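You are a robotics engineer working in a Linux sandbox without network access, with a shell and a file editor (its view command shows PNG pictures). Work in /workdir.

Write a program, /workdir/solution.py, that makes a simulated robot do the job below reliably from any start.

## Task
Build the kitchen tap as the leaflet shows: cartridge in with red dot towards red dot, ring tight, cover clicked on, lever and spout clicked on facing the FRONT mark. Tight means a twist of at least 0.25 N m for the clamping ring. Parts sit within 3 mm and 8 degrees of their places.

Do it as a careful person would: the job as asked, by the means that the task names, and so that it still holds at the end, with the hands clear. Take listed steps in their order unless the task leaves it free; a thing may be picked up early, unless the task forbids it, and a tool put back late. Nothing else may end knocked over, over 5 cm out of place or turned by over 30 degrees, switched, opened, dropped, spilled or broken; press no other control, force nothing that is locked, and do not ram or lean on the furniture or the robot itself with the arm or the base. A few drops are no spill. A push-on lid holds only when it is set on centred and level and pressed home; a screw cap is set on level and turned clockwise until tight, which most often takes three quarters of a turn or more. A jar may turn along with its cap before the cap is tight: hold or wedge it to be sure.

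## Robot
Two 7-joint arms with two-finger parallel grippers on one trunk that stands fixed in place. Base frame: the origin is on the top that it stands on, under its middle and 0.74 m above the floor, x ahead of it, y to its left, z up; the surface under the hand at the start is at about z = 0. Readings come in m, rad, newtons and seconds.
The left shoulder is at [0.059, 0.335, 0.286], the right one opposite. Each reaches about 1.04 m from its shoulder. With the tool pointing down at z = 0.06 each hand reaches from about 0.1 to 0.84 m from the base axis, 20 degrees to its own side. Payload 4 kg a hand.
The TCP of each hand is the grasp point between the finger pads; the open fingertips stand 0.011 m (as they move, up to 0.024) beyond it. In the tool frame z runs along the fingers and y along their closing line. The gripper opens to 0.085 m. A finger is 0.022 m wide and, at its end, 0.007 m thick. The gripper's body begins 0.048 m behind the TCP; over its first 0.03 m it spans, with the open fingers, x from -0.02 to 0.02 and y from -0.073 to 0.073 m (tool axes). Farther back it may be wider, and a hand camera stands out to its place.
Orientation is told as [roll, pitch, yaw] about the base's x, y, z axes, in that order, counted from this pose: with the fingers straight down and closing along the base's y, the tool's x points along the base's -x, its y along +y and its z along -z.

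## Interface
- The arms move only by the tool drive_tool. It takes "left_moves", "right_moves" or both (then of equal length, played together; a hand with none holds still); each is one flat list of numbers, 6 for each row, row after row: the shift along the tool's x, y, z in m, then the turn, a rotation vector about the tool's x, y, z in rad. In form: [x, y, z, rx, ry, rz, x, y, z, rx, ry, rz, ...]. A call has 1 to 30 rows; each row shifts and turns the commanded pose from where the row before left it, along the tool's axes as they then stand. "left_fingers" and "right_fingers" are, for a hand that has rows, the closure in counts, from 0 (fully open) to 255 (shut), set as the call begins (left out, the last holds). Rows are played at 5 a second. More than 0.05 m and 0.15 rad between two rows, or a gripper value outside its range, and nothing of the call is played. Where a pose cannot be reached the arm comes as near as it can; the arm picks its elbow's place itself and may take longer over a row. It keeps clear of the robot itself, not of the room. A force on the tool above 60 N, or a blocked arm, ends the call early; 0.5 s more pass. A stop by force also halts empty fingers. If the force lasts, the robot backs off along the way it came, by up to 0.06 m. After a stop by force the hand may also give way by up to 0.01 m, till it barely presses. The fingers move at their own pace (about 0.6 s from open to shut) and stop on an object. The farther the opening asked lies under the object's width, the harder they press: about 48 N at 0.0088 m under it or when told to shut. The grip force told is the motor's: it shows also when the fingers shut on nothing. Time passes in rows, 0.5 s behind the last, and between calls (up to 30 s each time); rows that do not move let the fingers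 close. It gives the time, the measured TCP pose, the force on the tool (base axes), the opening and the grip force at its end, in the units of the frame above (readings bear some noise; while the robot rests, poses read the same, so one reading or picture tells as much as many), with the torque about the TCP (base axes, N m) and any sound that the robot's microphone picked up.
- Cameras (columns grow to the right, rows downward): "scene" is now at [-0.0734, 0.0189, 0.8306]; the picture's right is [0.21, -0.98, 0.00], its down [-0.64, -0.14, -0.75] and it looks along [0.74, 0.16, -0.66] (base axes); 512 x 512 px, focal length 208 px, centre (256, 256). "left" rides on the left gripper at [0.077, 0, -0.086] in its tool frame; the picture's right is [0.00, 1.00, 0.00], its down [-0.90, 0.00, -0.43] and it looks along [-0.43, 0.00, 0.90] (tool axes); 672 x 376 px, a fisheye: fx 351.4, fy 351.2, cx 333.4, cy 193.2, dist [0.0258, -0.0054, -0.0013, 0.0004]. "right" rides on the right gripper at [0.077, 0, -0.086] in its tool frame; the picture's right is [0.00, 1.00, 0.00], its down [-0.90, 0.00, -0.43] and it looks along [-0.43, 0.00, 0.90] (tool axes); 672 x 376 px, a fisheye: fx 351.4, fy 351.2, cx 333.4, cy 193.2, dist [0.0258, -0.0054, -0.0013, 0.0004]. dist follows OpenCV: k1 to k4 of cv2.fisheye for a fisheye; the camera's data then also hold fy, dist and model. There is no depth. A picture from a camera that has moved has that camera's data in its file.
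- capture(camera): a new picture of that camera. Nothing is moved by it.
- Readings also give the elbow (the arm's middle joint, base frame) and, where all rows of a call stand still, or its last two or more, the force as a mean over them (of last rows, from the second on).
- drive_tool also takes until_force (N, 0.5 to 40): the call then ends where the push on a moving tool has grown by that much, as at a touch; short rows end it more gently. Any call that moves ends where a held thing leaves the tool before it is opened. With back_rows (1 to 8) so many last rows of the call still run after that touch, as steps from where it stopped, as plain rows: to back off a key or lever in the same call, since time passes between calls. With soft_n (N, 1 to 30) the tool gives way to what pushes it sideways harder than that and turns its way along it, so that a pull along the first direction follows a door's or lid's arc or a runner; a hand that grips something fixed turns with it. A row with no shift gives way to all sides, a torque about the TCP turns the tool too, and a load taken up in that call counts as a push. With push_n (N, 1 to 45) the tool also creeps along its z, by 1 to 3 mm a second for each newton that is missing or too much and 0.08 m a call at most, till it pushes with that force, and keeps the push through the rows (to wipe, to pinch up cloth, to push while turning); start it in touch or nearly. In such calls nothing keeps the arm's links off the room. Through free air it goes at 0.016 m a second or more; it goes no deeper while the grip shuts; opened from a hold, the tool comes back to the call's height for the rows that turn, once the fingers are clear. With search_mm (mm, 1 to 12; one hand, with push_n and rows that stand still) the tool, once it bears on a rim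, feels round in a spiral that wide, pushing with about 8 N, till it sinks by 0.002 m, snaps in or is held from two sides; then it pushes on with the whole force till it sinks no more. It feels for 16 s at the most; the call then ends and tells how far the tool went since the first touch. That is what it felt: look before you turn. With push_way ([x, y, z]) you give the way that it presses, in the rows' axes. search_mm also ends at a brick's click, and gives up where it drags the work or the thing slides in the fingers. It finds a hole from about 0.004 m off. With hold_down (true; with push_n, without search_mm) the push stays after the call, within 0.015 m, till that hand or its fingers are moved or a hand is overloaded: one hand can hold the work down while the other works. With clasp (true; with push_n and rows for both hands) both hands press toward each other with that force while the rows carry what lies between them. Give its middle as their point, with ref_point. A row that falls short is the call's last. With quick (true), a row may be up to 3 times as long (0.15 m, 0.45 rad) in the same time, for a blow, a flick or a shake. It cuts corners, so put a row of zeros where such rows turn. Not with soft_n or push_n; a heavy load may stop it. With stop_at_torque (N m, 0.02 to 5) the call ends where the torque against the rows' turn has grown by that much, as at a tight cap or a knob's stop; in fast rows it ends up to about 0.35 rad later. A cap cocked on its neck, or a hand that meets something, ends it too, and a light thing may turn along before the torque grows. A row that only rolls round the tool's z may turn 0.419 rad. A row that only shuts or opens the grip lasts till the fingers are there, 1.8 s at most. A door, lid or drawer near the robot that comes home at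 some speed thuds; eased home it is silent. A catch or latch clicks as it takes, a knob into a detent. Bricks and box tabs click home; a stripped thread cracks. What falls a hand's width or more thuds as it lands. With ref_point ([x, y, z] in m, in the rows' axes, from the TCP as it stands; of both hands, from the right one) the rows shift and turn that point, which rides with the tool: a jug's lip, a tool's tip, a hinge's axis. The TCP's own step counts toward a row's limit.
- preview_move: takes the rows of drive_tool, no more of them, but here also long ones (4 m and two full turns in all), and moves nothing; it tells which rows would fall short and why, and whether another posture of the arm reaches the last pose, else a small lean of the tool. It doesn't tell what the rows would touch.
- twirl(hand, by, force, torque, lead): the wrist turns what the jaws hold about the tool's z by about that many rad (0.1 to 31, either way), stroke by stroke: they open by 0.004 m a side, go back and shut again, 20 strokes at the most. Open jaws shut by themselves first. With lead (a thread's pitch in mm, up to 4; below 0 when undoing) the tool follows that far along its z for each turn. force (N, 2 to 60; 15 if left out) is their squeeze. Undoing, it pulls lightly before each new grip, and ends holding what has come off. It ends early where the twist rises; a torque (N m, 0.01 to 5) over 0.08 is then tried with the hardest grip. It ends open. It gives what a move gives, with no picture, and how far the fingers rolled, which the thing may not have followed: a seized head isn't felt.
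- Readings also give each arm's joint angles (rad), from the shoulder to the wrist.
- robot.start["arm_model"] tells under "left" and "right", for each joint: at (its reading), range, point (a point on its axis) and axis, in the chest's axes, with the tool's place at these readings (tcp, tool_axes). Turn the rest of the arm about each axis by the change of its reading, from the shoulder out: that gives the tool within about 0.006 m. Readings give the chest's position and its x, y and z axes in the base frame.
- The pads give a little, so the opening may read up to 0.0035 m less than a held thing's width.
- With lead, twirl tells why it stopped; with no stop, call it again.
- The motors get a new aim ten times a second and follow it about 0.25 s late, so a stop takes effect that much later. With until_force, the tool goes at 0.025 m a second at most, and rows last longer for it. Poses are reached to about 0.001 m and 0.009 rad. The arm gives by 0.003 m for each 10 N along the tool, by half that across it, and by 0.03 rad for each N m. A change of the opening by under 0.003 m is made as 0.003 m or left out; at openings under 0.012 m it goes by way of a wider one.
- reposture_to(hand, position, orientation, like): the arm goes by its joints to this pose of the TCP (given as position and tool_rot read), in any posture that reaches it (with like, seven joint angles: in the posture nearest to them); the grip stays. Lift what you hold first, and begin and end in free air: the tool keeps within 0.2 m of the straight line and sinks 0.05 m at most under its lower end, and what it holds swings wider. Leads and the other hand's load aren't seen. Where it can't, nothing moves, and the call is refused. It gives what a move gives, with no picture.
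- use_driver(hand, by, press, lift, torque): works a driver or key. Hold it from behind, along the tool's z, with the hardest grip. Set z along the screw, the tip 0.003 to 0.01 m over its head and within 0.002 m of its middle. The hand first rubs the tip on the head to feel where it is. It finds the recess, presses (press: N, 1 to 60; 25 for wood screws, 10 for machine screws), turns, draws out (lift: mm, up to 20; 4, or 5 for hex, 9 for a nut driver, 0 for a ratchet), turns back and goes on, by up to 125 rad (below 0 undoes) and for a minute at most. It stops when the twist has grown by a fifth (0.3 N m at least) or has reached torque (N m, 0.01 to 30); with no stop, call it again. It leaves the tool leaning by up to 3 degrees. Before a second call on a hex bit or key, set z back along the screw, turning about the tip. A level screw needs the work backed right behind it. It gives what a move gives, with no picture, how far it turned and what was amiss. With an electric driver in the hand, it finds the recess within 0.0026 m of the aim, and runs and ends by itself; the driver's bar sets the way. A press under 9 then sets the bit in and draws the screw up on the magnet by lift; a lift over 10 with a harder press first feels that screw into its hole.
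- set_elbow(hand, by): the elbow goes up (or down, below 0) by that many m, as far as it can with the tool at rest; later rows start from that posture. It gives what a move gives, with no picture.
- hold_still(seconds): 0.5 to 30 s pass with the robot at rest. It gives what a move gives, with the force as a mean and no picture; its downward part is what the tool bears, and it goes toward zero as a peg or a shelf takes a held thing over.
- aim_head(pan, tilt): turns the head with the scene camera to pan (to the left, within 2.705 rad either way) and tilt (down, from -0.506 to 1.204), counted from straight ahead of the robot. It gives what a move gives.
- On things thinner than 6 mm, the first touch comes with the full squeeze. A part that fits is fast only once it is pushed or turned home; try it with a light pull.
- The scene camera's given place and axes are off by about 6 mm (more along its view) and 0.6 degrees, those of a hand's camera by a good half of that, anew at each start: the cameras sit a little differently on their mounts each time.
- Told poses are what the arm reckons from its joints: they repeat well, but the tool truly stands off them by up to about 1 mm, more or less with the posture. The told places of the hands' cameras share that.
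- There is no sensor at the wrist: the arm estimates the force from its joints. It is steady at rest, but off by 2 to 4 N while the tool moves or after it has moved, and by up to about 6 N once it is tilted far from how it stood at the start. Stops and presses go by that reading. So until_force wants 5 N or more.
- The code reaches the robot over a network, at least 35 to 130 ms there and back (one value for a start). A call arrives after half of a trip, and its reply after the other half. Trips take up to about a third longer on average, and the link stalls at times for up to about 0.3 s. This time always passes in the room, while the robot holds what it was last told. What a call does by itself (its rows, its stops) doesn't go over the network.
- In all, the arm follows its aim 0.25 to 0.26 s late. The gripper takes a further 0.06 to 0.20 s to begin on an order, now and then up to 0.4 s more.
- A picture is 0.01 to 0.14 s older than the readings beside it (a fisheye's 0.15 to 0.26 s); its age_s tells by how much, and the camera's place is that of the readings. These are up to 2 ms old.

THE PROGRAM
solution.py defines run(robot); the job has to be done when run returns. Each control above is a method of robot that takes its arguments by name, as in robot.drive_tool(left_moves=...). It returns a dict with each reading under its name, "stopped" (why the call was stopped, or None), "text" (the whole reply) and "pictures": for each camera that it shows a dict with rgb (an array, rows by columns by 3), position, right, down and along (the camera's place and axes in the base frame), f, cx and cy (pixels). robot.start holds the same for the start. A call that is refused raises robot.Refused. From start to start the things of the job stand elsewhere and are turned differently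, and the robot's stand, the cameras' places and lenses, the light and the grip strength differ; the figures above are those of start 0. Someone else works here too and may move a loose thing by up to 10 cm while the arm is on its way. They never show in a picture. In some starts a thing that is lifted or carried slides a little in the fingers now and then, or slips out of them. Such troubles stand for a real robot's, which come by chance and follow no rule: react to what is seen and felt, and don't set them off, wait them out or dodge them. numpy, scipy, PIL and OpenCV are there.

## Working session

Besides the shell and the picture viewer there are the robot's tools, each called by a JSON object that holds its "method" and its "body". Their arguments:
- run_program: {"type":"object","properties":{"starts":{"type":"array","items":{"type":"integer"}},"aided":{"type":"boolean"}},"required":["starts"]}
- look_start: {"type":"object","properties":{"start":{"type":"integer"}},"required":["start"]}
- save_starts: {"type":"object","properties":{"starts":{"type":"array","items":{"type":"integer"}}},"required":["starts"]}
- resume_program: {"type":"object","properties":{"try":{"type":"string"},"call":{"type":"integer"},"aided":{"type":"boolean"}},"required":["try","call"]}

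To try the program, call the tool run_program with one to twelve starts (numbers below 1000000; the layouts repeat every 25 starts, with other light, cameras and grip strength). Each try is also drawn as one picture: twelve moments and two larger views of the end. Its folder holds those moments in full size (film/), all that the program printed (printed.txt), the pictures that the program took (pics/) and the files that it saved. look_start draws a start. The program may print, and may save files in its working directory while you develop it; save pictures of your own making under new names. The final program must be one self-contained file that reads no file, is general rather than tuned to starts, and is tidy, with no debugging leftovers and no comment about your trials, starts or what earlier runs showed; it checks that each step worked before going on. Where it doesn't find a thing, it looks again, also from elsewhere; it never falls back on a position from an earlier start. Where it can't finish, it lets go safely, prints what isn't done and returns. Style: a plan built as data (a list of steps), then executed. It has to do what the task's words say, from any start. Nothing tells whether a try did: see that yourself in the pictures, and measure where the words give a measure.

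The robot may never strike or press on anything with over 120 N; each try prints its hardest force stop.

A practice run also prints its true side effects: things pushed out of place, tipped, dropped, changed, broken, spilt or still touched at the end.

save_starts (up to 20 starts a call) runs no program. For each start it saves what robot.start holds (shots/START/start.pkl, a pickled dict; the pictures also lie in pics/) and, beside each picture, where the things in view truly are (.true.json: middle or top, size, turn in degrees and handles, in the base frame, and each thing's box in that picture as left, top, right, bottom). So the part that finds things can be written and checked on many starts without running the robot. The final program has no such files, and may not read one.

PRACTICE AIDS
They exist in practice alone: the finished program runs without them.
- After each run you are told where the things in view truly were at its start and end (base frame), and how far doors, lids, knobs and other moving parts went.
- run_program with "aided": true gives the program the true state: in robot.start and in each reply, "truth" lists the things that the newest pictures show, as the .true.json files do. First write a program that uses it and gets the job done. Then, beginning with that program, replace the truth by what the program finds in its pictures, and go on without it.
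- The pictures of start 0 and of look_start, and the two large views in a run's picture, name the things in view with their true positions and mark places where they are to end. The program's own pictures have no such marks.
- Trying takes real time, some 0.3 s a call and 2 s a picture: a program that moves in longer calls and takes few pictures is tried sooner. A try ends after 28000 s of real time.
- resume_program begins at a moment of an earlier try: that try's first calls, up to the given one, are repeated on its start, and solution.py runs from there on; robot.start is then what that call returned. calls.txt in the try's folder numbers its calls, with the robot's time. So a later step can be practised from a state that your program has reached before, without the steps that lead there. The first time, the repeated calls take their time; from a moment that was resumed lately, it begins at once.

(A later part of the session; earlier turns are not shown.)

{"method": "run_program", "body": {"starts": [100,101,105,111,114,120], "aided": true}}

```text
start 100: the program ran to its end; ended at 3671 s after 1241 calls; force stops 0; side effects: mixtap lever was dropped, not set down; mixtap cartridge was dropped, not set down; picture: runs/030_start100/film.png
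truly, at the start (base frame, m): tap slab middle [0.54, 0.009, 0.047], turned 6.0 degrees; tap cartridge middle [0.568, -0.271, 0.052], turned 80.0 degrees; clamping ring middle [0.586, -0.174, 0.016], turned -144.0 degrees; tap cover middle [0.477, -0.212, 0.018], turned 80.0 degrees; tap lever middle [0.496, 0.161, 0.011], turned 26.0 degrees; tap spout middle [0.505, 0.335, 0.08], turned 90.0 degrees; spout parts board middle [0.51, 0.29, 0.018], turned 90.0 degrees; tap leaflet middle [0.249, -0.057, 0.133], turned 88.0 degrees; valve parts board middle [0.521, -0.22, 0.009], turned 80.0 degrees
truly, at the end (base frame, m): tap slab middle [0.54, 0.009, 0.047], turned 6.0 degrees; tap cartridge middle [0.59, 0.034, 0.088], turned 7.0 degrees; tap cover middle [0.59, 0.034, 0.095], turned -127.0 degrees; tap lever middle [0.442, -0.162, 0.061], turned 135.0 degrees; tap spout middle [0.505, 0.335, 0.08], turned 90.0 degrees
[236s c91] let fall cartridge
Setback: the cartridge slipped out of the fingers
[237s c92]
[280s c108] turn over cartridge (504.4,-345.3,17.4) y-9.5 t90.1
Setback: the cartridge slipped out of the fingers
[338s c133]
[714s c214] turn over cartridge (742.9,-582.5,16.5) y-37.8 t89.5
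Done: cartridge in, red dot towards red dot
[953s c347] let fall clamping ring
Setback: the clamping ring slipped out of the fingers
[954s c348]
Done: clamping ring tight
[1262s c518] let fall cover
Setback: the cover slipped out of the fingers
[1263s c519]
[1302s c535] turn over cover (571.3,-120.9,24.2) y-21.6 t163.3
Setback: there is no place to set the cover down
[1348s c562]
[1390s c587] turn over cover (571.1,-121.2,24.1) y-19.8 t163.2
Setback: the cover slipped out of the fingers
[1422s c607]
Done: cover clicked on
[1740s c759] let fall lever
Setback: the lever slipped out of the fingers
[1741s c760]
[1787s c776] turn over lever (386.3,97.6,22.9) y55.5 t179.1
Setback: the lever is nowhere to be seen
[2780s c1024]
Setback: the lever is nowhere to be seen
NOT done: lever clicked on, facing FRONT
NOT done: spout clicked in, facing FRONT
[3671s c1216] cpu 1433s

start 101: the program ran to its end; ended at 2199 s after 960 calls; force stops 0; side effects: none; picture: runs/030_start101/film.png
truly, at the start (base frame, m): tap slab middle [0.462, 0.017, 0.047], turned -58.0 degrees; tap cartridge middle [0.277, -0.245, 0.052], turned 41.0 degrees; clamping ring middle [0.34, -0.19, 0.016], turned 41.0 degrees; tap cover middle [0.237, -0.162, 0.018], turned -54.0 degrees; tap lever middle [0.582, 0.171, 0.029], turned 42.0 degrees; tap spout middle [0.656, 0.223, 0.08], turned 42.0 degrees; tap leaflet middle [0.339, 0.255, 0.133], turned 43.0 degrees; valve parts board middle [0.272, -0.176, 0.009], turned 41.0 degrees; spout parts board middle [0.626, 0.189, 0.018], turned 42.0 degrees
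truly, at the end (base frame, m): 
[237s c91] let fall cartridge
Setback: the cartridge slipped out of the fingers
[238s c92]
[280s c108] turn over cartridge (370.4,-309.9,16.8) y133.3 t90.0
Done: cartridge in, red dot towards red dot
[503s c235] let fall clamping ring
Setback: the clamping ring slipped out of the fingers
[505s c236]
Setback: the clamping ring is no longer where it was
[549s c256]
Done: clamping ring tight
[880s c435] let fall cover
Setback: the cover slipped out of the fingers
[881s c436]
Setback: the cover is nowhere to be seen
[1531s c654]
Setback: the cover is nowhere to be seen
NOT done: cover clicked on
NOT done: lever clicked on, facing FRONT
NOT done: spout clicked in, facing FRONT
[2199s c868] cpu 456s

start 105: the program ran to its end; ended at 460 s after 185 calls; force stops 0; side effects: none; picture: runs/030_start105/film.png
truly, at the start (base frame, m): tap slab middle [0.469, 0.031, 0.047], turned -50.0 degrees; tap cartridge middle [0.285, -0.221, 0.052], turned 42.0 degrees; clamping ring middle [0.347, -0.165, 0.016], turned 42.0 degrees; tap cover middle [0.269, -0.126, 0.018], turned -14.0 degrees; tap lever middle [0.617, 0.186, 0.029], turned 52.0 degrees; tap spout middle [0.682, 0.25, 0.08], turned 52.0 degrees; tap leaflet middle [0.314, 0.246, 0.133], turned 46.0 degrees; spout parts board middle [0.658, 0.212, 0.018], turned 52.0 degrees; valve parts board middle [0.279, -0.152, 0.009], turned 42.0 degrees
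truly, at the end (base frame, m): tap slab middle [0.469, 0.031, 0.047], turned -50.0 degrees; tap cartridge middle [0.136, -0.345, 0.017], turned -136.0 degrees; clamping ring middle [0.347, -0.165, 0.016], turned 42.0 degrees; tap cover middle [0.269, -0.126, 0.018], turned -14.0 degrees; tap lever middle [0.617, 0.186, 0.029], turned 52.0 degrees; tap spout middle [0.682, 0.25, 0.08], turned 52.0 degrees; tap leaflet middle [0.314, 0.246, 0.133], turned 46.0 degrees
[233s c91] let fall cartridge
Setback: the cartridge slipped out of the fingers
[235s c92]
[281s c108] turn over cartridge (159.4,-368.5,16.6) y-37.2 t89.5
Setback: the hand finds no way to the cartridge
[292s c110]
[303s c117] turn over cartridge (159.5,-368.5,16.5) y-36.9 t89.6
Setback: the hand finds no way to the cartridge
[313s c119]
[324s c126] turn over cartridge (159.6,-368.3,16.4) y-36.2 t89.6
Setback: the hand finds no way to the cartridge
[334s c128]
[345s c135] turn over cartridge (159.6,-368.4,16.4) y-35.9 t89.6
Setback: the hand finds no way to the cartridge
[354s c137]
[366s c144] turn over cartridge (159.6,-368.5,16.4) y-36.6 t89.5
Setback: the hand finds no way to the cartridge
[375s c146]
[387s c153] turn over cartridge (159.2,-368.8,15.7) y8.4 t88.3
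Setback: the hand finds no way to the cartridge
[396s c155]
[407s c162] turn over cartridge (159.6,-368.2,16.2) y-36.9 t89.4
Setback: the hand finds no way to the cartridge
[417s c164]
[429s c171] turn over cartridge (159.6,-368.4,16.3) y-37.6 t89.3
Setback: the hand finds no way to the cartridge
[438s c173]
[449s c180] turn over cartridge (159.6,-368.4,16.4) y-35.0 t89.6
Setback: the hand finds no way to the cartridge
NOT done: cartridge in, red dot towards red dot
NOT done: clamping ring tight
NOT done: cover clicked on
NOT done: lever clicked on, facing FRONT
NOT done: spout clicked in, facing FRONT
[460s c185] cpu 140s

start 111: the program ran to its end; ended at 476 s after 159 calls; force stops 0; side effects: none; picture: runs/030_start111/film.png
truly, at the start (base frame, m): tap slab middle [0.521, -0.018, 0.047], turned -50.0 degrees; tap cartridge middle [0.269, -0.243, 0.052], turned 42.0 degrees; clamping ring middle [0.331, -0.214, 0.016], turned 128.0 degrees; tap cover middle [0.233, -0.141, 0.018], turned 42.0 degrees; tap lever middle [0.61, 0.188, 0.029], turned 51.0 degrees; tap spout middle [0.676, 0.25, 0.08], turned 51.0 degrees; tap leaflet middle [0.304, 0.226, 0.133], turned 47.0 degrees; spout parts board middle [0.651, 0.212, 0.018], turned 51.0 degrees; valve parts board middle [0.263, -0.174, 0.009], turned 42.0 degrees
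truly, at the end (base frame, m): tap slab middle [0.521, -0.018, 0.047], turned -50.0 degrees; tap cartridge middle [0.474, -0.111, 0.018], turned 28.0 degrees; clamping ring middle [0.331, -0.214, 0.016], turned 128.0 degrees; tap cover middle [0.232, -0.14, 0.018], turned 41.0 degrees; tap lever middle [0.61, 0.188, 0.029], turned 51.0 degrees; tap spout middle [0.676, 0.25, 0.08], turned 51.0 degrees; tap leaflet middle [0.304, 0.226, 0.133], turned 47.0 degrees
[234s c91] let fall cartridge
Setback: the cartridge slipped out of the fingers
[235s c92]
[278s c108] turn over cartridge (490.0,-140.2,17.0) y-63.1 t89.7
Setback: the cartridge lies where it can't be taken
[278s c108]
[301s c114] turn over cartridge (489.9,-140.4,17.1) y-64.8 t90.1
Setback: the cartridge lies where it can't be taken
[301s c114]
[324s c120] turn over cartridge (490.7,-140.0,16.9) y-20.2 t89.6
Setback: the cartridge lies where it can't be taken
[324s c120]
[347s c126] turn over cartridge (490.1,-140.4,17.1) y53.7 t89.8
Setback: the cartridge lies where it can't be taken
[347s c126]
[371s c132] turn over cartridge (490.4,-140.1,16.9) y-35.8 t89.5
Setback: the cartridge lies where it can't be taken
[371s c132]
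[393s c138] turn over cartridge (490.5,-140.0,17.0) y54.2 t89.6
Setback: the cartridge lies where it can't be taken
[393s c138]
[416s c144] turn over cartridge (490.4,-140.1,17.1) y54.9 t89.8
Setback: the cartridge lies where it can't be taken
[416s c144]
[438s c150] turn over cartridge (490.2,-140.4,16.7) y54.1 t89.7
Setback: the cartridge lies where it can't be taken
[438s c150]
[463s c156] turn over cartridge (490.2,-140.1,16.9) y54.4 t89.7
Setback: the cartridge lies where it can't be taken
NOT done: cartridge in, red dot towards red dot
NOT done: clamping ring tight
NOT done: cover clicked on
NOT done: lever clicked on, facing FRONT
NOT done: spout clicked in, facing FRONT
[476s c159] cpu 156s

start 114: the program ran to its end; ended at 1579 s after 699 calls; force stops 0; side effects: none; picture: runs/030_start114/film.png
truly, at the start (base frame, m): tap slab middle [0.442, 0.06, 0.047], turned 51.0 degrees; tap cartridge middle [0.294, -0.221, 0.052], turned 48.0 degrees; clamping ring middle [0.335, -0.164, 0.016], turned -175.0 degrees; tap cover middle [0.248, -0.123, 0.018], turned 48.0 degrees; tap lever middle [0.61, 0.2, 0.029], turned 38.0 degrees; tap spout middle [0.688, 0.246, 0.08], turned 38.0 degrees; tap leaflet middle [0.283, 0.203, 0.133], turned 44.0 degrees; valve parts board middle [0.281, -0.153, 0.009], turned 48.0 degrees; spout parts board middle [0.655, 0.215, 0.018], turned 38.0 degrees
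truly, at the end (base frame, m): tap slab middle [0.442, 0.061, 0.047], turned 51.0 degrees; tap cartridge middle [0.459, 0.114, 0.088], turned 51.0 degrees; tap cover middle [0.459, 0.114, 0.095], turned 26.0 degrees; tap lever middle [0.658, 0.226, 0.021], turned -168.0 degrees; tap spout middle [0.688, 0.247, 0.08], turned 37.0 degrees; tap leaflet middle [0.283, 0.203, 0.133], turned 44.0 degrees
Setback: the cartridge slipped out of the fingers
[235s c87]
[310s c124] let fall cartridge
Setback: the cartridge slipped out of the fingers
[312s c125]
Done: cartridge in, red dot towards red dot
[525s c231] let fall clamping ring
Setback: the clamping ring slipped out of the fingers
[526s c232]
Done: clamping ring tight
[854s c404] let fall cover
Setback: the cover slipped out of the fingers
[856s c405]
[896s c421] turn over cover (292.1,-75.5,24.8) y-152.7 t178.5
Setback: the cover is no longer where it was
[916s c428]
[978s c453] turn over cover (233.0,-114.3,25.2) y-128.1 t177.8
Setback: the fingers missed the cover
[1010s c470]
[1034s c482] turn over cover (223.3,-114.9,25.1) y-62.9 t179.4
Setback: the cover slipped out of the fingers
[1075s c504]
Done: cover clicked on
[1280s c613] let fall lever
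Setback: the lever slipped out of the fingers
[1281s c614]
[1329s c631] turn over lever (649.8,265.1,31.7) y68.2 t178.8
Setback: the lever lies where it can't be taken
[1329s c631]
[1357s c639] turn over lever (649.7,264.9,31.9) y71.6 t179.2
Setback: the lever lies where it can't be taken
[1357s c639]
[1387s c647] turn over lever (649.6,265.1,32.0) y48.0 t179.0
Setback: the lever lies where it can't be taken
[1387s c647]
[1417s c655] turn over lever (649.6,265.0,31.7) y83.2 t179.1
Setback: the lever lies where it can't be taken
[1417s c655]
[1446s c663] turn over lever (649.6,265.1,31.8) y1.4 t179.0
Setback: the lever lies where it can't be taken
[1446s c663]
[1476s c671] turn over lever (649.7,265.1,31.4) y15.6 t178.8
Setback: the lever lies where it can't be taken
[1476s c671]
[1506s c679] turn over lever (649.7,264.8,31.4) y61.8 t179.2
Setback: the lever lies where it can't be taken
[1506s c679]
[1535s c687] turn over lever (649.5,265.0,31.7) y39.5 t179.3
Setback: the lever lies where it can't be taken
[1535s c687]
[1564s c695] turn over lever (649.7,265.0,31.7) y84.3 t179.2
Setback: the lever lies where it can't be taken
NOT done: lever clicked on, facing FRONT
NOT done: spout clicked in, facing FRONT
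[1579s c698] cpu 277s

start 120: the program ran to its end; ended at 3927 s after 1582 calls; force stops 0; side effects: mixtap cartridge was dropped, not set down; mixtap spout was dropped, not set down; mixtap ring was dropped, not set down; picture: runs/030_start120/film.png
truly, at the start (base frame, m): tap slab middle [0.51, 0.005, 0.047], turned 73.0 degrees; tap cartridge middle [0.516, -0.291, 0.052], turned 89.0 degrees; clamping ring middle [0.533, -0.224, 0.016], turned 111.0 degrees; tap cover middle [0.416, -0.248, 0.018], turned 89.0 degrees; tap lever middle [0.446, 0.217, 0.029], turned 86.0 degrees; tap spout middle [0.463, 0.306, 0.08], turned 86.0 degrees; valve parts board middle [0.461, -0.248, 0.009], turned 89.0 degrees; spout parts board middle [0.465, 0.261, 0.018], turned 86.0 degrees; tap leaflet middle [0.205, -0.035, 0.133], turned 85.0 degrees
truly, at the end (base frame, m): tap slab middle [0.51, 0.005, 0.047], turned 73.0 degrees; tap cover middle [0.506, 0.061, 0.095], turned 85.0 degrees; tap lever middle [0.542, 0.049, 0.121], turned 73.0 degrees; tap spout middle [0.498, 0.229, 0.022], turned -59.0 degrees
ped out of the fingers
[718s c302]
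Done: clamping ring tight
[1038s c472] let fall cover
Setback: the cover slipped out of the fingers
[1039s c473]
Done: cover clicked on
[1242s c578] let fall lever
Setback: the lever slipped out of the fingers
[1243s c579]
[1307s c598] turn over lever (373.3,279.1,32.1) y33.4 t179.6
[1388s c642] turn over lever (520.3,217.3,32.3) y-146.7 t179.3
[1480s c685] turn over lever (504.4,-174.6,21.2) y135.3 t89.8
Setback: the lever slipped out of the fingers
[1522s c705]
[1575s c721] turn over lever (442.5,-217.1,31.6) y-14.2 t179.4
Setback: the lever slipped out of the fingers
[1624s c743]
[1683s c760] turn over lever (386.2,-133.2,22.4) y-107.7 t179.0
Setback: the lever slipped out of the fingers
[1710s c777]
[1758s c793] turn over lever (382.5,-135.4,22.4) y-8.4 t179.5
[1869s c845] turn over lever (371.2,-170.9,21.2) y179.6 t90.1
Setback: the lever slipped out of the fingers
[1936s c873]
[1990s c889] turn over lever (564.0,-393.0,13.1) y25.9 t91.1
[2065s c931] turn over lever (421.3,-319.0,21.1) y44.3 t89.8
Setback: the lever slipped out of the fingers
[2100s c951]
[2843s c1118] turn over lever (419.5,-320.8,20.9) y44.2 t89.8
Setback: the lever slipped out of the fingers
[2876s c1136]
[2926s c1153] turn over lever (435.9,-269.7,31.5) y-99.9 t179.9
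Setback: the right hand was stopped on its way (stopped (right hand): the held thing left the tool; the commanded pose is now the measured one)
[2967s c1174]
[3060s c1214] turn over lever (398.2,-324.3,31.4) y12.8 t179.9
Setback: the lever slipped out of the fingers
[3090s c1231]
[3138s c1247] turn over lever (410.1,-333.3,31.3) y179.8 t179.7
[3215s c1288] turn over lever (410.9,-323.2,20.8) y0.2 t89.7
Done: lever clicked on, facing FRONT
Setback: the spout slipped out of the fingers
[3461s c1416]
[3562s c1453] let fall spout
Setback: the spout slipped out of the fingers
[3564s c1454]
Setback: the hand met something on its way to the spout
[3638s c1475]
Setback: the hand met something on its way to the spout
[3678s c1488]
Setback: the hand met something on its way to the spout
[3719s c1501]
Setback: the hand met something on its way to the spout
[3758s c1514]
Setback: the hand met something on its way to the spout
[3799s c1527]
Setback: the hand met something on its way to the spout
[3839s c1540]
Setback: the hand met something on its way to the spout
[3879s c1553]
Setback: the hand met something on its way to the spout
NOT done: spout clicked in, facing FRONT
[3927s c1570] cpu 974s
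```

```bash
cd /workdir; sed -n '/took lever/,$p' runs/030_start120/log.txt | grep -v "cand\|  bear" | cut -c1-190 | head -120
```

```text
[1235s c573] took lever left gap 26.0 lean 3 hover-fit [0.8 -0.2 -0.1 -0.2 0.0 -0.0] 4 holds
[1243s c579] SETBACK the lever slipped out of the fingers
[1307s c598]   examine lever True middle [346. 268.  17.] true ([0.338, 0.266, 0.021], 111.0, 180)
[1342s c616] took lever left gap 13.9 lean 0 hover-fit [0.2 0.3 -0.4 -0.2 0.0 0.5] 1 holds
[1352s c622] hold [-0.3 -0.3 -0.0 -0.0 -0.1 -0.5] support 0.45
[1388s c642]   examine lever True middle [491. 218.  17.] true ([0.482, 0.219, 0.021], 89.0, 180)
[1421s c659] took lever left gap 26.0 lean 30 hover-fit [0.8 0.1 0.0 0.1 -0.0 0.0] 1 holds
[1443s c666] hold [-3.4 0.1 7.1 -0.1 -0.0 -0.7] support 0.42
[1480s c685]   examine lever True middle [ 493. -185.   51.] true ([0.496, -0.183, 0.061], 135.0, 90)
[1518s c703] took lever right gap 26.0 lean 30 hover-fit [0.5 0.1 0.0 -0.4 -0.2 -0.0] 1 holds
[1522s c705] SETBACK the lever slipped out of the fingers
[1575s c721]   examine lever True middle [ 416. -229.   16.] true ([0.407, -0.232, 0.021], 113.0, 180)
[1615s c739] took lever left gap 26.0 lean 30 hover-fit [-0.1 1.2 0.5 0.1 -0.1 0.3] 1 holds
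[1624s c743]   ! reposture_to stopped (left hand): the held thing left the tool; the commanded pose is now the measured one ['heard: thud']
[1624s c743] SETBACK the lever slipped out of the fingers
[1683s c760]   examine lever True middle [ 374. -106.    7.] true ([0.371, -0.097, 0.012], 23.0, 180)
[1709s c776] took lever right gap 26.0 lean 30 hover-fit [-0.2 0.2 -0.1 0.2 0.3 -0.3] 1 holds
[1710s c777]   ! drive_tool stopped in row 3 (right hand): the held thing left the tool; the commanded pose is now the measured one []
[1710s c777] SETBACK the lever slipped out of the fingers
[1758s c793]   examine lever True middle [ 371. -109.    7.] true ([0.368, -0.1, 0.012], 23.0, 180)
[1784s c809] took lever right gap 26.0 lean 30 hover-fit [-0.1 0.1 0.1 0.4 0.0 -0.2] 1 holds
[1828s c820] hold [0.4 -0.1 0.2 -0.0 0.1 -0.5] support 0.35
[1869s c845]   examine lever True middle [ 371. -186.   50.] true ([0.371, -0.182, 0.061], 180.0, 90)
[1902s c863] took lever right gap 26.0 lean 45 hover-fit [0.2 -0.3 0.4 -0.0 0.4 0.2] 1 holds
[1936s c873]   ! reposture_to stopped (right hand): the held thing left the tool; the commanded pose is now the measured one ['heard: thud, thud']
[1936s c873] SETBACK the lever slipped out of the fingers
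[1990s c889]   examine lever True middle [ 566. -426.   10.] true ([0.574, -0.432, 0.011], -59.0, 90)
[2021s c905] took lever right gap 22.8 lean 35 hover-fit [0.0 0.3 -0.1 -0.1 0.3 -0.1] 1 holds
[2034s c912] hold [-1.0 -0.2 -0.1 0.0 -0.0 0.2] support 0.43
[2065s c931]   examine lever True middle [ 411. -308.   50.] true ([0.414, -0.311, 0.061], 45.0, 90)
[2094s c948] took lever right gap 26.0 lean 30 hover-fit [-0.1 -0.1 -0.3 0.2 -0.0 -0.1] 1 holds
[2100s c951]   ! reposture_to stopped (right hand): the held thing left the tool; the commanded pose is now the measured one ['heard: thud']
[2100s c951] SETBACK the lever slipped out of the fingers
[2207s c980]   examine lever False middle  true ([0.412, -0.312, 0.061], 43.0, 90)
[2237s c990]   examine lever False middle  true ([0.412, -0.312, 0.061], 43.0, 90)
[2284s c998]   examine lever False middle  true ([0.412, -0.312, 0.061], 43.0, 90)
[2308s c1006]   examine lever False middle  true ([0.412, -0.312, 0.061], 43.0, 90)
[2363s c1021]   examine lever False middle  true ([0.412, -0.312, 0.061], 43.0, 90)
[2388s c1027]   examine lever False middle  true ([0.412, -0.312, 0.061], 43.0, 90)
[2592s c1061]   examine lever False middle  true ([0.412, -0.312, 0.061], 43.0, 90)
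[2643s c1068]   examine lever False middle  true ([0.412, -0.312, 0.061], 43.0, 90)
[2667s c1076]   examine lever False middle  true ([0.412, -0.312, 0.061], 43.0, 90)
[2729s c1092]   examine lever False middle  true ([0.412, -0.312, 0.061], 43.0, 90)
[2843s c1118]   examine lever True middle [ 409. -310.   50.] true ([0.412, -0.312, 0.061], 43.0, 90)
[2873s c1134] took lever right gap 26.0 lean 29 hover-fit [0.1 -0.2 -0.3 0.3 0.1 -0.3] 1 holds
[2876s c1136]   ! reposture_to stopped (right hand): the held thing left the tool; the commanded pose is now the measured one ['heard: thud']
[2876s c1136] SETBACK the lever slipped out of the fingers
[2926s c1153]   examine lever True middle [ 452. -246.   16.] true ([0.458, -0.238, 0.021], -34.0, 180)
[2956s c1169] took lever right gap 26.0 lean 45 hover-fit [-0.2 0.5 0.2 0.4 -0.1 0.3] 1 holds
[2967s c1174]   ! reposture_to stopped (right hand): the held thing left the tool; the commanded pose is now the measured one ['heard: thud']
[2967s c1174] SETBACK the right hand was stopped on its way (stopped (right hand): the held thing left the tool; the commanded pose is now the measured one)
[2978s c1181] hold [-3.1 -0.1 -3.9 -0.0 -0.0 -0.0] support 0.19
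[2991s c1190]   ! drive_tool stopped in row 11 (right hand): the force on the tool changed by as much as was asked; the commanded pose now  []
[3008s c1199]   examine lever False middle  true ([0.42, -0.292, 0.021], -34.0, 180)
[3060s c1214]   examine lever True middle [ 415. -300.   16.] true ([0.42, -0.292, 0.021], -34.0, 180)
[3089s c1230] took lever right gap 26.0 lean 45 hover-fit [-0.5 0.2 0.2 0.1 -0.0 0.4] 1 holds
[3090s c1231]   ! drive_tool stopped in row 4 (right hand): the held thing left the tool; the commanded pose is now the measured one []
[3090s c1231] SETBACK the lever slipped out of the fingers
[3138s c1247]   examine lever True middle [ 422. -307.   16.] true ([0.426, -0.298, 0.021], -24.0, 180)
[3167s c1263] took lever right gap 26.0 lean 45 hover-fit [0.0 0.2 0.0 0.1 -0.3 0.1] 1 holds
[3180s c1270] hold [-0.2 0.1 -0.1 0.0 -0.2 -0.1] support 0.36
[3215s c1288]   examine lever True middle [ 411. -308.   50.] true ([0.411, -0.311, 0.061], 0.0, 90)
[3242s c1304] took lever right gap 26.0 lean 30 hover-fit [0.3 -0.2 -0.4 0.2 -0.1 0.1] 1 holds
[3254s c1311] hold [-1.2 -0.2 -0.0 -0.0 0.1 0.1] support 0.52
[3290s c1329]   examine lever True middle [ 414. -312.   18.] true ([0.414, -0.319, 0.013], 1.0, 17)
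[3316s c1345] took lever right gap 26.0 lean 17 hover-fit [-0.2 0.0 0.1 0.2 -0.1 -0.5] 4 holds
[3323s c1349] hold [0.9 0.1 0.0 -0.0 -0.0 -0.4] support 0.59
[3323s c1349]   seat [-0.1 0.4 0.4 0.0 -0.0 -0.1] h 59.7
[3336s c1360] hold [-0.1 0.1 0.1 -0.0 -0.0 0.0] support 0.55
[3336s c1360]   seat [-0.0 -0.1 0.2 0.0 -0.1 0.0] h 21.0
[3347s c1369]   ! drive_tool stopped in row 7 (right hand): the force on the tool changed by as much as was asked; the commanded pose now l []
[3354s c1371]   ! drive_tool stopped in row 5 (right hand): it sank and bears again, or is held from two sides; the commanded pose is now t []
[3356s c1374] hold [-0.1 0.3 -0.0 0.0 0.0 -0.0] support 0.57
[3356s c1374] entered lever [-0.1 -0.8 0.9 -0.3 -0.5 -0.3] swivel 0 [-0.4 -0.7  0.6]
[3370s c1382]   ! drive_tool None ['heard: snap']
[3395s c1391] seen lever [0.0 -0.4 0.0 0.4 0.1 0.0]
[3395s c1391]   examine lever True middle [533.  52. 124.] true ([0.542, 0.049, 0.121], 73.0, 0)
[3424s c1399]   examine spout True middle [434. 307.  85.] true ([0.463, 0.306, 0.08], 86.0, 3)
[3460s c1415] took spout left gap 20.7 lean 3 hover-fit [-0.1 -0.4 -0.1 -0.3 0.3 -0.2] 12 holds
[3461s c1416]   ! drive_tool stopped in row 3 (left hand): the held thing left the tool; the commanded pose is now the measured one []
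[3461s c1416] SETBACK the spout slipped out of the fingers
[3519s c1432]   examine spout True middle [434. 307.  89.] true ([0.463, 0.306, 0.084], 86.0, 3)
[3554s c1448] took spout left gap 20.7 lean 3 hover-fit [-1.3 1.1 -0.1 0.0 0.9 -0.3] 12 holds
[3559s c1451]   ! drive_tool None ['heard: thud']
[3564s c1454] SETBACK the spout slipped out of the fingers
[3622s c1470]   examine spout True middle [475. 211.  22.] true ([0.498, 0.229, 0.022], -59.0, 93)
[3638s c1475]   ! drive_tool stopped in row 2 (left hand): the force on the tool changed by as much as was asked; the commanded pose now li []
[3638s c1475] SETBACK the hand met something on its way to the spout
[3661s c1483]   examine spout True middle [475. 212.  23.] true ([0.498, 0.229, 0.022], -59.0, 93)
[3678s c1488]   ! drive_tool stopped in row 2 (left hand): the force on the tool changed by as much as was asked; the commanded pose now li []
[3678s c1488] SETBACK the hand met something on its way to the spout
[3701s c1496]   examine spout True middle [474. 212.  22.] true ([0.498, 0.229, 0.022], -59.0, 93)
[3719s c1501]   ! drive_tool stopped in row 2 (left hand): the force on the tool changed by as much as was asked; the commanded pose now li []
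[3719s c1501] SETBACK the hand met something on its way to the spout
[3741s c1509]   examine spout True middle [474. 212.  22.] true ([0.498, 0.229, 0.022], -59.0, 93)
[3758s c1514]   ! drive_tool stopped in row 2 (left hand): the force on the tool changed by as much as was asked; the commanded pose now li []
[3758s c1514] SETBACK the hand met something on its way to the spout
[3781s c1522]   examine spout True middle [475. 211.  22.] true ([0.498, 0.229, 0.022], -59.0, 93)
[3799s c1527]   ! drive_tool stopped in row 2 (left hand): the force on the tool changed by as much as was asked; the commanded pose now li []
[3799s c1527] SETBACK the hand met something on its way to the spout
[3821s c1535]   examine spout True middle [475. 211.  22.] true ([0.498, 0.229, 0.022], -59.0, 93)
[3839s c1540]   ! drive_tool stopped in row 2 (left hand): the force on the tool changed by as much as was asked; the commanded pose now li []
[3839s c1540] SETBACK the hand met something on its way to the spout
[3862s c1548]   examine spout True middle [474. 212.  22.] true ([0.498, 0.229, 0.022], -59.0, 93)
[3879s c1553]   ! drive_tool stopped in row 2 (left hand): the force on the tool changed by as much as was asked; the commanded pose now li []
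[3879s c1553] SETBACK the hand met something on its way to the spout
[3902s c1561]   examine spout True middle [474. 212.  22.] true ([0.498, 0.229, 0.022], -59.0, 93)
[3920s c1566]   ! drive_tool stopped in row 2 (left hand): the force on the tool changed by as much as was asked; the commanded pose now li []
```

```bash
cd /workdir; sed -n '/took cover/,$p' runs/030_start100/log.txt | grep -v "  bear" | cut -c1-190 | head -70; echo; sed -n '/took cover/,/took lever/p' runs/030_start114/log.txt | grep -v "  bear" | cut -c1-190 | head -50;  echo; sed -n '/took cover/,$p' runs/030_start101/log.txt | cut -c1-190 | head -30
```

```text
[1254s c513] took cover right gap 52.0 lean 1 hover-fit [-0.2 -0.1 0.5 -0.2 -0.1 0.0] 12 holds
[1263s c519] SETBACK the cover slipped out of the fingers
[1285s c529] cand cover False 4.0s 0.46 (571.7,-121.3,23.9) y-16.6 t164.7
[1302s c535] cand cover 2.8s 0.57 (571.3,-120.9,24.2) y-21.6 t163.3
[1302s c535]   examine cover True middle [ 571. -124.   13.] true ([0.571, -0.124, 0.016], 169.0, 163)
[1335s c554] took cover right gap 52.0 lean 56 hover-fit [-0.8 0.5 0.1 -0.2 -0.0 0.0] 1 holds
[1348s c562] SETBACK there is no place to set the cover down
[1355s c566] hold [-0.2 0.1 -0.1 -0.0 0.2 -0.1] support 0.51
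[1390s c587] cand cover 2.9s 0.57 (571.1,-121.2,24.1) y-19.8 t163.2
[1390s c587]   examine cover True middle [ 571. -124.   13.] true ([0.571, -0.124, 0.016], 171.0, 163)
[1421s c606] took cover right gap 51.6 lean 56 hover-fit [-0.3 0.7 0.2 -0.2 -0.2 0.1] 1 holds
[1422s c607]   ! drive_tool stopped in row 3 (right hand): the held thing left the tool; the commanded pose is now the measured one []
[1422s c607] SETBACK the cover slipped out of the fingers
[1449s c618] cand cover False 6.8s 0.30 (581.3,-83.2,8.6) y-1.6 t9.1 0.22 (530.6,-37.8,54.3) y-88.3 t175.9
[1469s c624] cand cover 3.9s 0.21 (578.5,-82.6,7.1) y1.4 t13.0
[1469s c624]   examine cover False middle  true ([0.581, -0.084, 0.025], 178.0, 49)
[1492s c632] cand cover 4.5s
[1492s c632]   examine cover False middle  true ([0.581, -0.084, 0.025], 178.0, 49)
[1492s c632] cand cover True 7.9s 0.20 (475.1,-45.5,34.5) y-47.7 t9.3 0.19 (617.4,-31.7,36.9) y-74.2 t4.7
[1520s c638] cand cover 3.8s
[1520s c638]   examine cover False middle  true ([0.581, -0.084, 0.025], 178.0, 49)
[1544s c648] cand cover 4.1s 0.19 (579.6,-81.8,16.2) y-1.1 t9.3
[1544s c648]   examine cover False middle  true ([0.581, -0.084, 0.025], 178.0, 49)
[1567s c657] cand cover False 4.8s 0.52 (581.3,-77.9,16.0) y6.4 t39.0
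[1585s c663] cand cover 3.9s 0.52 (579.8,-76.5,19.1) y7.8 t49.1
[1585s c663]   examine cover True middle [581. -85.  26.] true ([0.581, -0.084, 0.025], 178.0, 49)
[1615s c682] took cover right gap 51.2 lean 49 hover-fit [-0.0 -0.3 1.2 0.4 -0.2 -0.1] 10 holds
[1624s c688] hold [-0.6 -0.0 0.3 -0.1 -0.0 0.0] support 0.47
[1624s c688]   seat [0.4 0.1 0.2 -0.0 0.0 0.0] h 59.3
[1636s c699] hold [-0.2 -0.0 0.2 -0.2 -0.1 0.0] support 0.55
[1636s c699]   seat [0.1 0.0 -0.0 -0.0 0.1 -0.1] h 18.2
[1651s c712] hold [-0.2 -0.4 0.1 -0.2 -0.2 0.0] support 0.53
[1651s c712] entered cover [0.4 0.7 2.4 0.2 0.1 -0.0] swivel 60 [0.2 1.9 1.6]
[1662s c719]   ! drive_tool None ['heard: snap']
[1664s c720]   ! drive_tool stopped in row 4 (right hand): the held thing left the tool; the commanded pose is now the measured one []
[1678s c728] cand cover 3.9s 0.54 (588.7,34.7,86.2) y6.0 t0.4 0.19 (612.8,-5.5,54.6) y9.0 t174.5
[1678s c728] seen cover [-0.0 0.0 0.8 0.6 -0.3 0.1]
[1678s c728]   examine cover True middle [589.  35.  97.] true ([0.59, 0.034, 0.095], -127.0, 0)
[1703s c736] cand lever 7.5s 0.51 (478.9,197.0,9.8) y26.6 t16.9 0.21 (511.8,91.7,11.1) y-159.2 t17.0
[1703s c736]   examine lever True middle [492. 168.  17.] true ([0.496, 0.161, 0.011], 26.0, 17)
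[1733s c754] took lever left gap 26.0 lean 17 hover-fit [-0.3 -0.1 0.1 0.4 -0.0 -0.5] 4 holds
[1737s c757]   ! drive_tool None ['heard: thud']
[1741s c760] SETBACK the lever slipped out of the fingers
[1762s c770] cand lever False 10.4s 0.50 (385.5,97.6,21.2) y-117.3 t178.2
[1787s c776] cand lever 5.8s 0.53 (386.3,97.6,22.9) y55.5 t179.1
[1787s c776]   examine lever True middle [410. 114.   8.] true ([0.418, 0.12, 0.012], -55.0, 180)
[1815s c792] took lever left gap 26.0 lean 44 hover-fit [-0.0 -0.3 -0.4 -0.3 0.5 -0.1] 1 holds
[1863s c804] hold [7.7 -0.5 -6.2 0.2 -0.2 0.7] support 0.16
[1875s c813]   ! drive_tool stopped in row 11 (left hand): the force on the tool changed by as much as was asked; the commanded pose now l []
[1898s c822] cand lever 5.9s 0.18 (359.9,-76.7,18.1) y5.0 t94.1 0.17 (361.0,-228.7,7.0) y-167.8 t30.0
[1898s c822]   examine lever False middle  true ([0.442, -0.162, 0.061], 135.0, 90)
[1924s c831] cand lever False 9.8s
[1924s c831] cand lever True 32.9s
[1982s c842] cand lever False 11.7s 0.25 (545.3,91.9,17.0) y93.7 t5.9 0.20 (535.8,75.2,48.1) y101.5 t92.9
[2010s c850] cand lever 8.3s 0.20 (543.4,94.9,20.1) y92.0 t12.2
[2010s c850]   examine lever False middle  true ([0.442, -0.162, 0.061], 135.0, 90)
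[2039s c860] cand lever 7.9s 0.20 (472.8,54.2,36.8) y97.3 t5.0
[2039s c860]   examine lever False middle  true ([0.442, -0.162, 0.061], 135.0, 90)
[2039s c860] cand lever True 31.9s 0.20 (551.6,92.1,52.0) y121.0 t107.2 0.20 (515.3,84.0,41.0) y64.1 t116.8
[2091s c870] cand lever 8.0s
[2091s c870]   examine lever False middle  true ([0.442, -0.162, 0.061], 135.0, 90)
[2117s c878] cand lever 7.9s 0.21 (474.0,79.4,49.5) y95.3 t85.2
[2117s c878]   examine lever False middle  true ([0.442, -0.162, 0.061], 135.0, 90)
[2145s c887] cand lever False 10.6s
[2145s c887] cand lever True 34.3s 0.25 (339.0,120.6,45.0) y32.2 t107.4 0.18 (459.6,29.8,38.6) y-15.3 t63.7
[2189s c894] cand lever 4.9s
[2189s c894]   examine lever False middle  true ([0.442, -0.162, 0.061], 135.0, 90)
[2209s c900] cand lever 5.9s
[2209s c900]   examine lever False middle  true ([0.442, -0.162, 0.061], 135.0, 90)
[2246s c910] cand lever False 10.6s 0.25 (354.0,-249.4,-0.7) y178.4 t36.7 0.19 (532.2,-42.2,47.1) y86.3 t102.0

[846s c399] took cover right gap 52.1 lean 0 hover-fit [0.1 -0.0 0.0 -0.1 -0.0 -0.0] 12 holds
[851s c402]   ! drive_tool None ['heard: thud']
[856s c405] SETBACK the cover slipped out of the fingers
[878s c415] cand cover False 4.7s 0.56 (292.2,-75.3,25.5) y-91.2 t178.8 0.18 (343.1,23.3,52.7) y90.1 t172.1
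[896s c421] cand cover 2.6s 0.46 (292.1,-75.5,24.8) y-152.7 t178.5
[896s c421]   examine cover True middle [292. -76.  14.] true ([0.292, -0.076, 0.018], -148.0, 180)
[916s c428] SETBACK the cover is no longer where it was
[936s c438] cand cover 2.6s 0.46 (232.8,-114.4,24.6) y-2.7 t179.8
[936s c438]   examine cover False middle  true ([0.233, -0.115, 0.018], -151.0, 180)
[960s c447] cand cover False 5.4s 0.52 (233.5,-113.8,25.7) y6.8 t178.9 0.22 (351.4,19.5,50.6) y-29.3 t168.6
[978s c453] cand cover 2.7s 0.47 (233.0,-114.3,25.2) y-128.1 t177.8
[978s c453]   examine cover True middle [ 233. -114.   14.] true ([0.233, -0.115, 0.018], -151.0, 180)
[1010s c470] SETBACK the fingers missed the cover
[1034s c482] cand cover 2.9s 0.47 (223.3,-114.9,25.1) y-62.9 t179.4
[1034s c482]   examine cover True middle [ 223. -115.   14.] true ([0.223, -0.115, 0.018], -143.0, 180)
[1069s c501] took cover right gap 52.1 lean 72 hover-fit [-0.2 -1.1 -0.1 -0.2 -0.1 -0.0] 1 holds
[1075s c504]   ! reposture_to stopped (right hand): the held thing left the tool; the commanded pose is now the measured one ['heard: thud']
[1075s c504] SETBACK the cover slipped out of the fingers
[1102s c515] cand cover False 5.1s 0.75 (227.8,-96.6,7.9) y0.0 t1.1
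[1120s c521] cand cover 2.6s 0.54 (227.6,-96.9,8.1) y0.0 t0.2
[1120s c521]   examine cover True middle [228. -97.  19.] true ([0.228, -0.097, 0.018], 64.0, 0)
[1142s c537] took cover right gap 51.5 lean 0 hover-fit [0.1 0.1 0.0 -0.2 -0.0 -0.0] 12 holds
[1153s c543] hold [0.1 -0.2 0.2 -0.0 0.0 -0.0] support 0.53
[1153s c543]   seat [0.6 -0.4 -1.0 0.1 -0.0 -0.1] h 61.3
[1166s c554] hold [0.1 -0.1 0.1 0.0 0.0 -0.0] support 0.57
[1166s c554]   seat [0.0 -0.1 0.0 0.1 -0.0 -0.0] h 17.7
[1182s c567] hold [-0.3 -0.3 0.1 -0.0 -0.0 -0.0] support 0.49
[1182s c567] entered cover [0.2 0.0 1.2 0.4 0.2 -0.0] swivel -90 [1.4 1.  1.8]
[1193s c574]   ! drive_tool None ['heard: snap']
[1218s c583] cand cover 3.9s 0.54 (458.3,114.4,86.4) y-38.7 t0.7 0.19 (456.3,154.9,54.5) y122.1 t177.1
[1218s c583] seen cover [1.0 0.2 0.5 -0.4 -0.7 -90.1]
[1218s c583]   examine cover True middle [458. 114.  98.] true ([0.459, 0.114, 0.095], 26.0, 0)
[1241s c591] cand lever 6.9s 0.52 (585.2,231.7,17.7) y37.9 t1.9 0.19 (572.6,265.2,7.2) y40.3 t19.0
[1241s c591]   examine lever True middle [603. 208.  32.] true ([0.61, 0.2, 0.029], 38.0, 2)
[1272s c608] took lever left gap 26.1 lean 2 hover-fit [0.4 0.0 0.0 -0.2 0.1 0.1] 4 holds

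[873s c430] took cover left gap 51.5 lean 0 hover-fit [0.7 -1.4 0.7 0.6 0.1 -0.0] 12 holds
[877s c433]   ! drive_tool None ['heard: thud']
[881s c436] SETBACK the cover slipped out of the fingers
[910s c447] cand cover False 4.2s 0.49 (113.2,-73.6,15.7) y151.6 t179.3 0.22 (418.4,-36.4,51.8) y-15.3 t173.8
[947s c460] cand cover False 6.0s 0.23 (417.9,7.3,51.8) y-55.7 t172.3 0.21 (454.5,74.8,31.2) y-1.2 t3.3
[969s c468] cand cover 4.1s 0.18 (411.0,0.0,61.3) y-159.3 t91.2 0.17 (455.7,40.6,63.3) y-90.1 t90.3
[969s c468]   examine cover False middle  true ([0.236, -0.163, 0.018], -54.0, 0)
[991s c476] cand cover 3.6s 0.17 (415.2,34.9,35.8) y-1.1 t3.9
[991s c476]   examine cover False middle  true ([0.236, -0.163, 0.018], -54.0, 0)
[991s c476] cand cover True 7.1s 0.21 (456.5,78.6,42.3) y95.6 t36.8
[1018s c482] cand cover 4.2s 0.17 (415.1,31.2,54.4) y22.6 t175.9
[1018s c482]   examine cover False middle  true ([0.236, -0.163, 0.018], -54.0, 0)
[1050s c494] cand cover False 5.2s 0.22 (473.7,115.4,37.7) y0.5 t2.3 0.19 (557.4,-13.1,50.3) y-39.4 t172.7
[1069s c500] cand cover 3.6s 0.22 (455.6,76.2,54.0) y27.3 t174.0 0.18 (495.3,92.3,54.3) y-138.3 t176.8
[1069s c500]   examine cover False middle  true ([0.236, -0.163, 0.018], -54.0, 0)
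[1096s c510] cand cover 3.9s
[1096s c510]   examine cover False middle  true ([0.236, -0.163, 0.018], -54.0, 0)
[1096s c510] cand cover True 7.1s
[1135s c521] cand cover False 6.4s 0.22 (442.6,-12.5,52.7) y-98.7 t172.1 0.22 (459.4,41.2,63.5) y103.4 t91.3
[1161s c530] cand cover 4.7s 0.18 (412.9,-10.3,62.4) y-151.0 t93.5 0.17 (441.7,-13.2,51.9) y-98.5 t167.5
[1161s c530]   examine cover False middle  true ([0.236, -0.163, 0.018], -54.0, 0)
[1188s c540] cand cover 4.6s 0.19 (451.7,66.0,35.1) y0.6 t2.6 0.17 (469.9,38.4,60.9) y125.7 t88.0
[1188s c540]   examine cover False middle  true ([0.236, -0.163, 0.018], -54.0, 0)
[1188s c540] cand cover True 7.9s 0.21 (457.5,36.7,66.6) y97.8 t119.2 0.21 (327.3,47.4,35.2) y-39.8 t48.0
[1222s c550] cand cover 4.7s 0.21 (453.2,67.3,53.3) y-146.2 t173.3 0.18 (420.4,17.1,36.3) y0.9 t3.0
[1222s c550]   examine cover False middle  true ([0.236, -0.163, 0.018], -54.0, 0)
[1243s c558] cand cover 2.4s
[1243s c558]   examine cover False middle  true ([0.236, -0.163, 0.018], -54.0, 0)
[1266s c567] cand cover False 6.1s 0.50 (114.6,-73.6,18.8) y-127.1 t178.4 0.21 (451.9,17.4,36.0) y0.8 t8.3
[1314s c580] cand cover False 4.8s 0.52 (113.1,-73.7,17.0) y50.5 t177.5
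```

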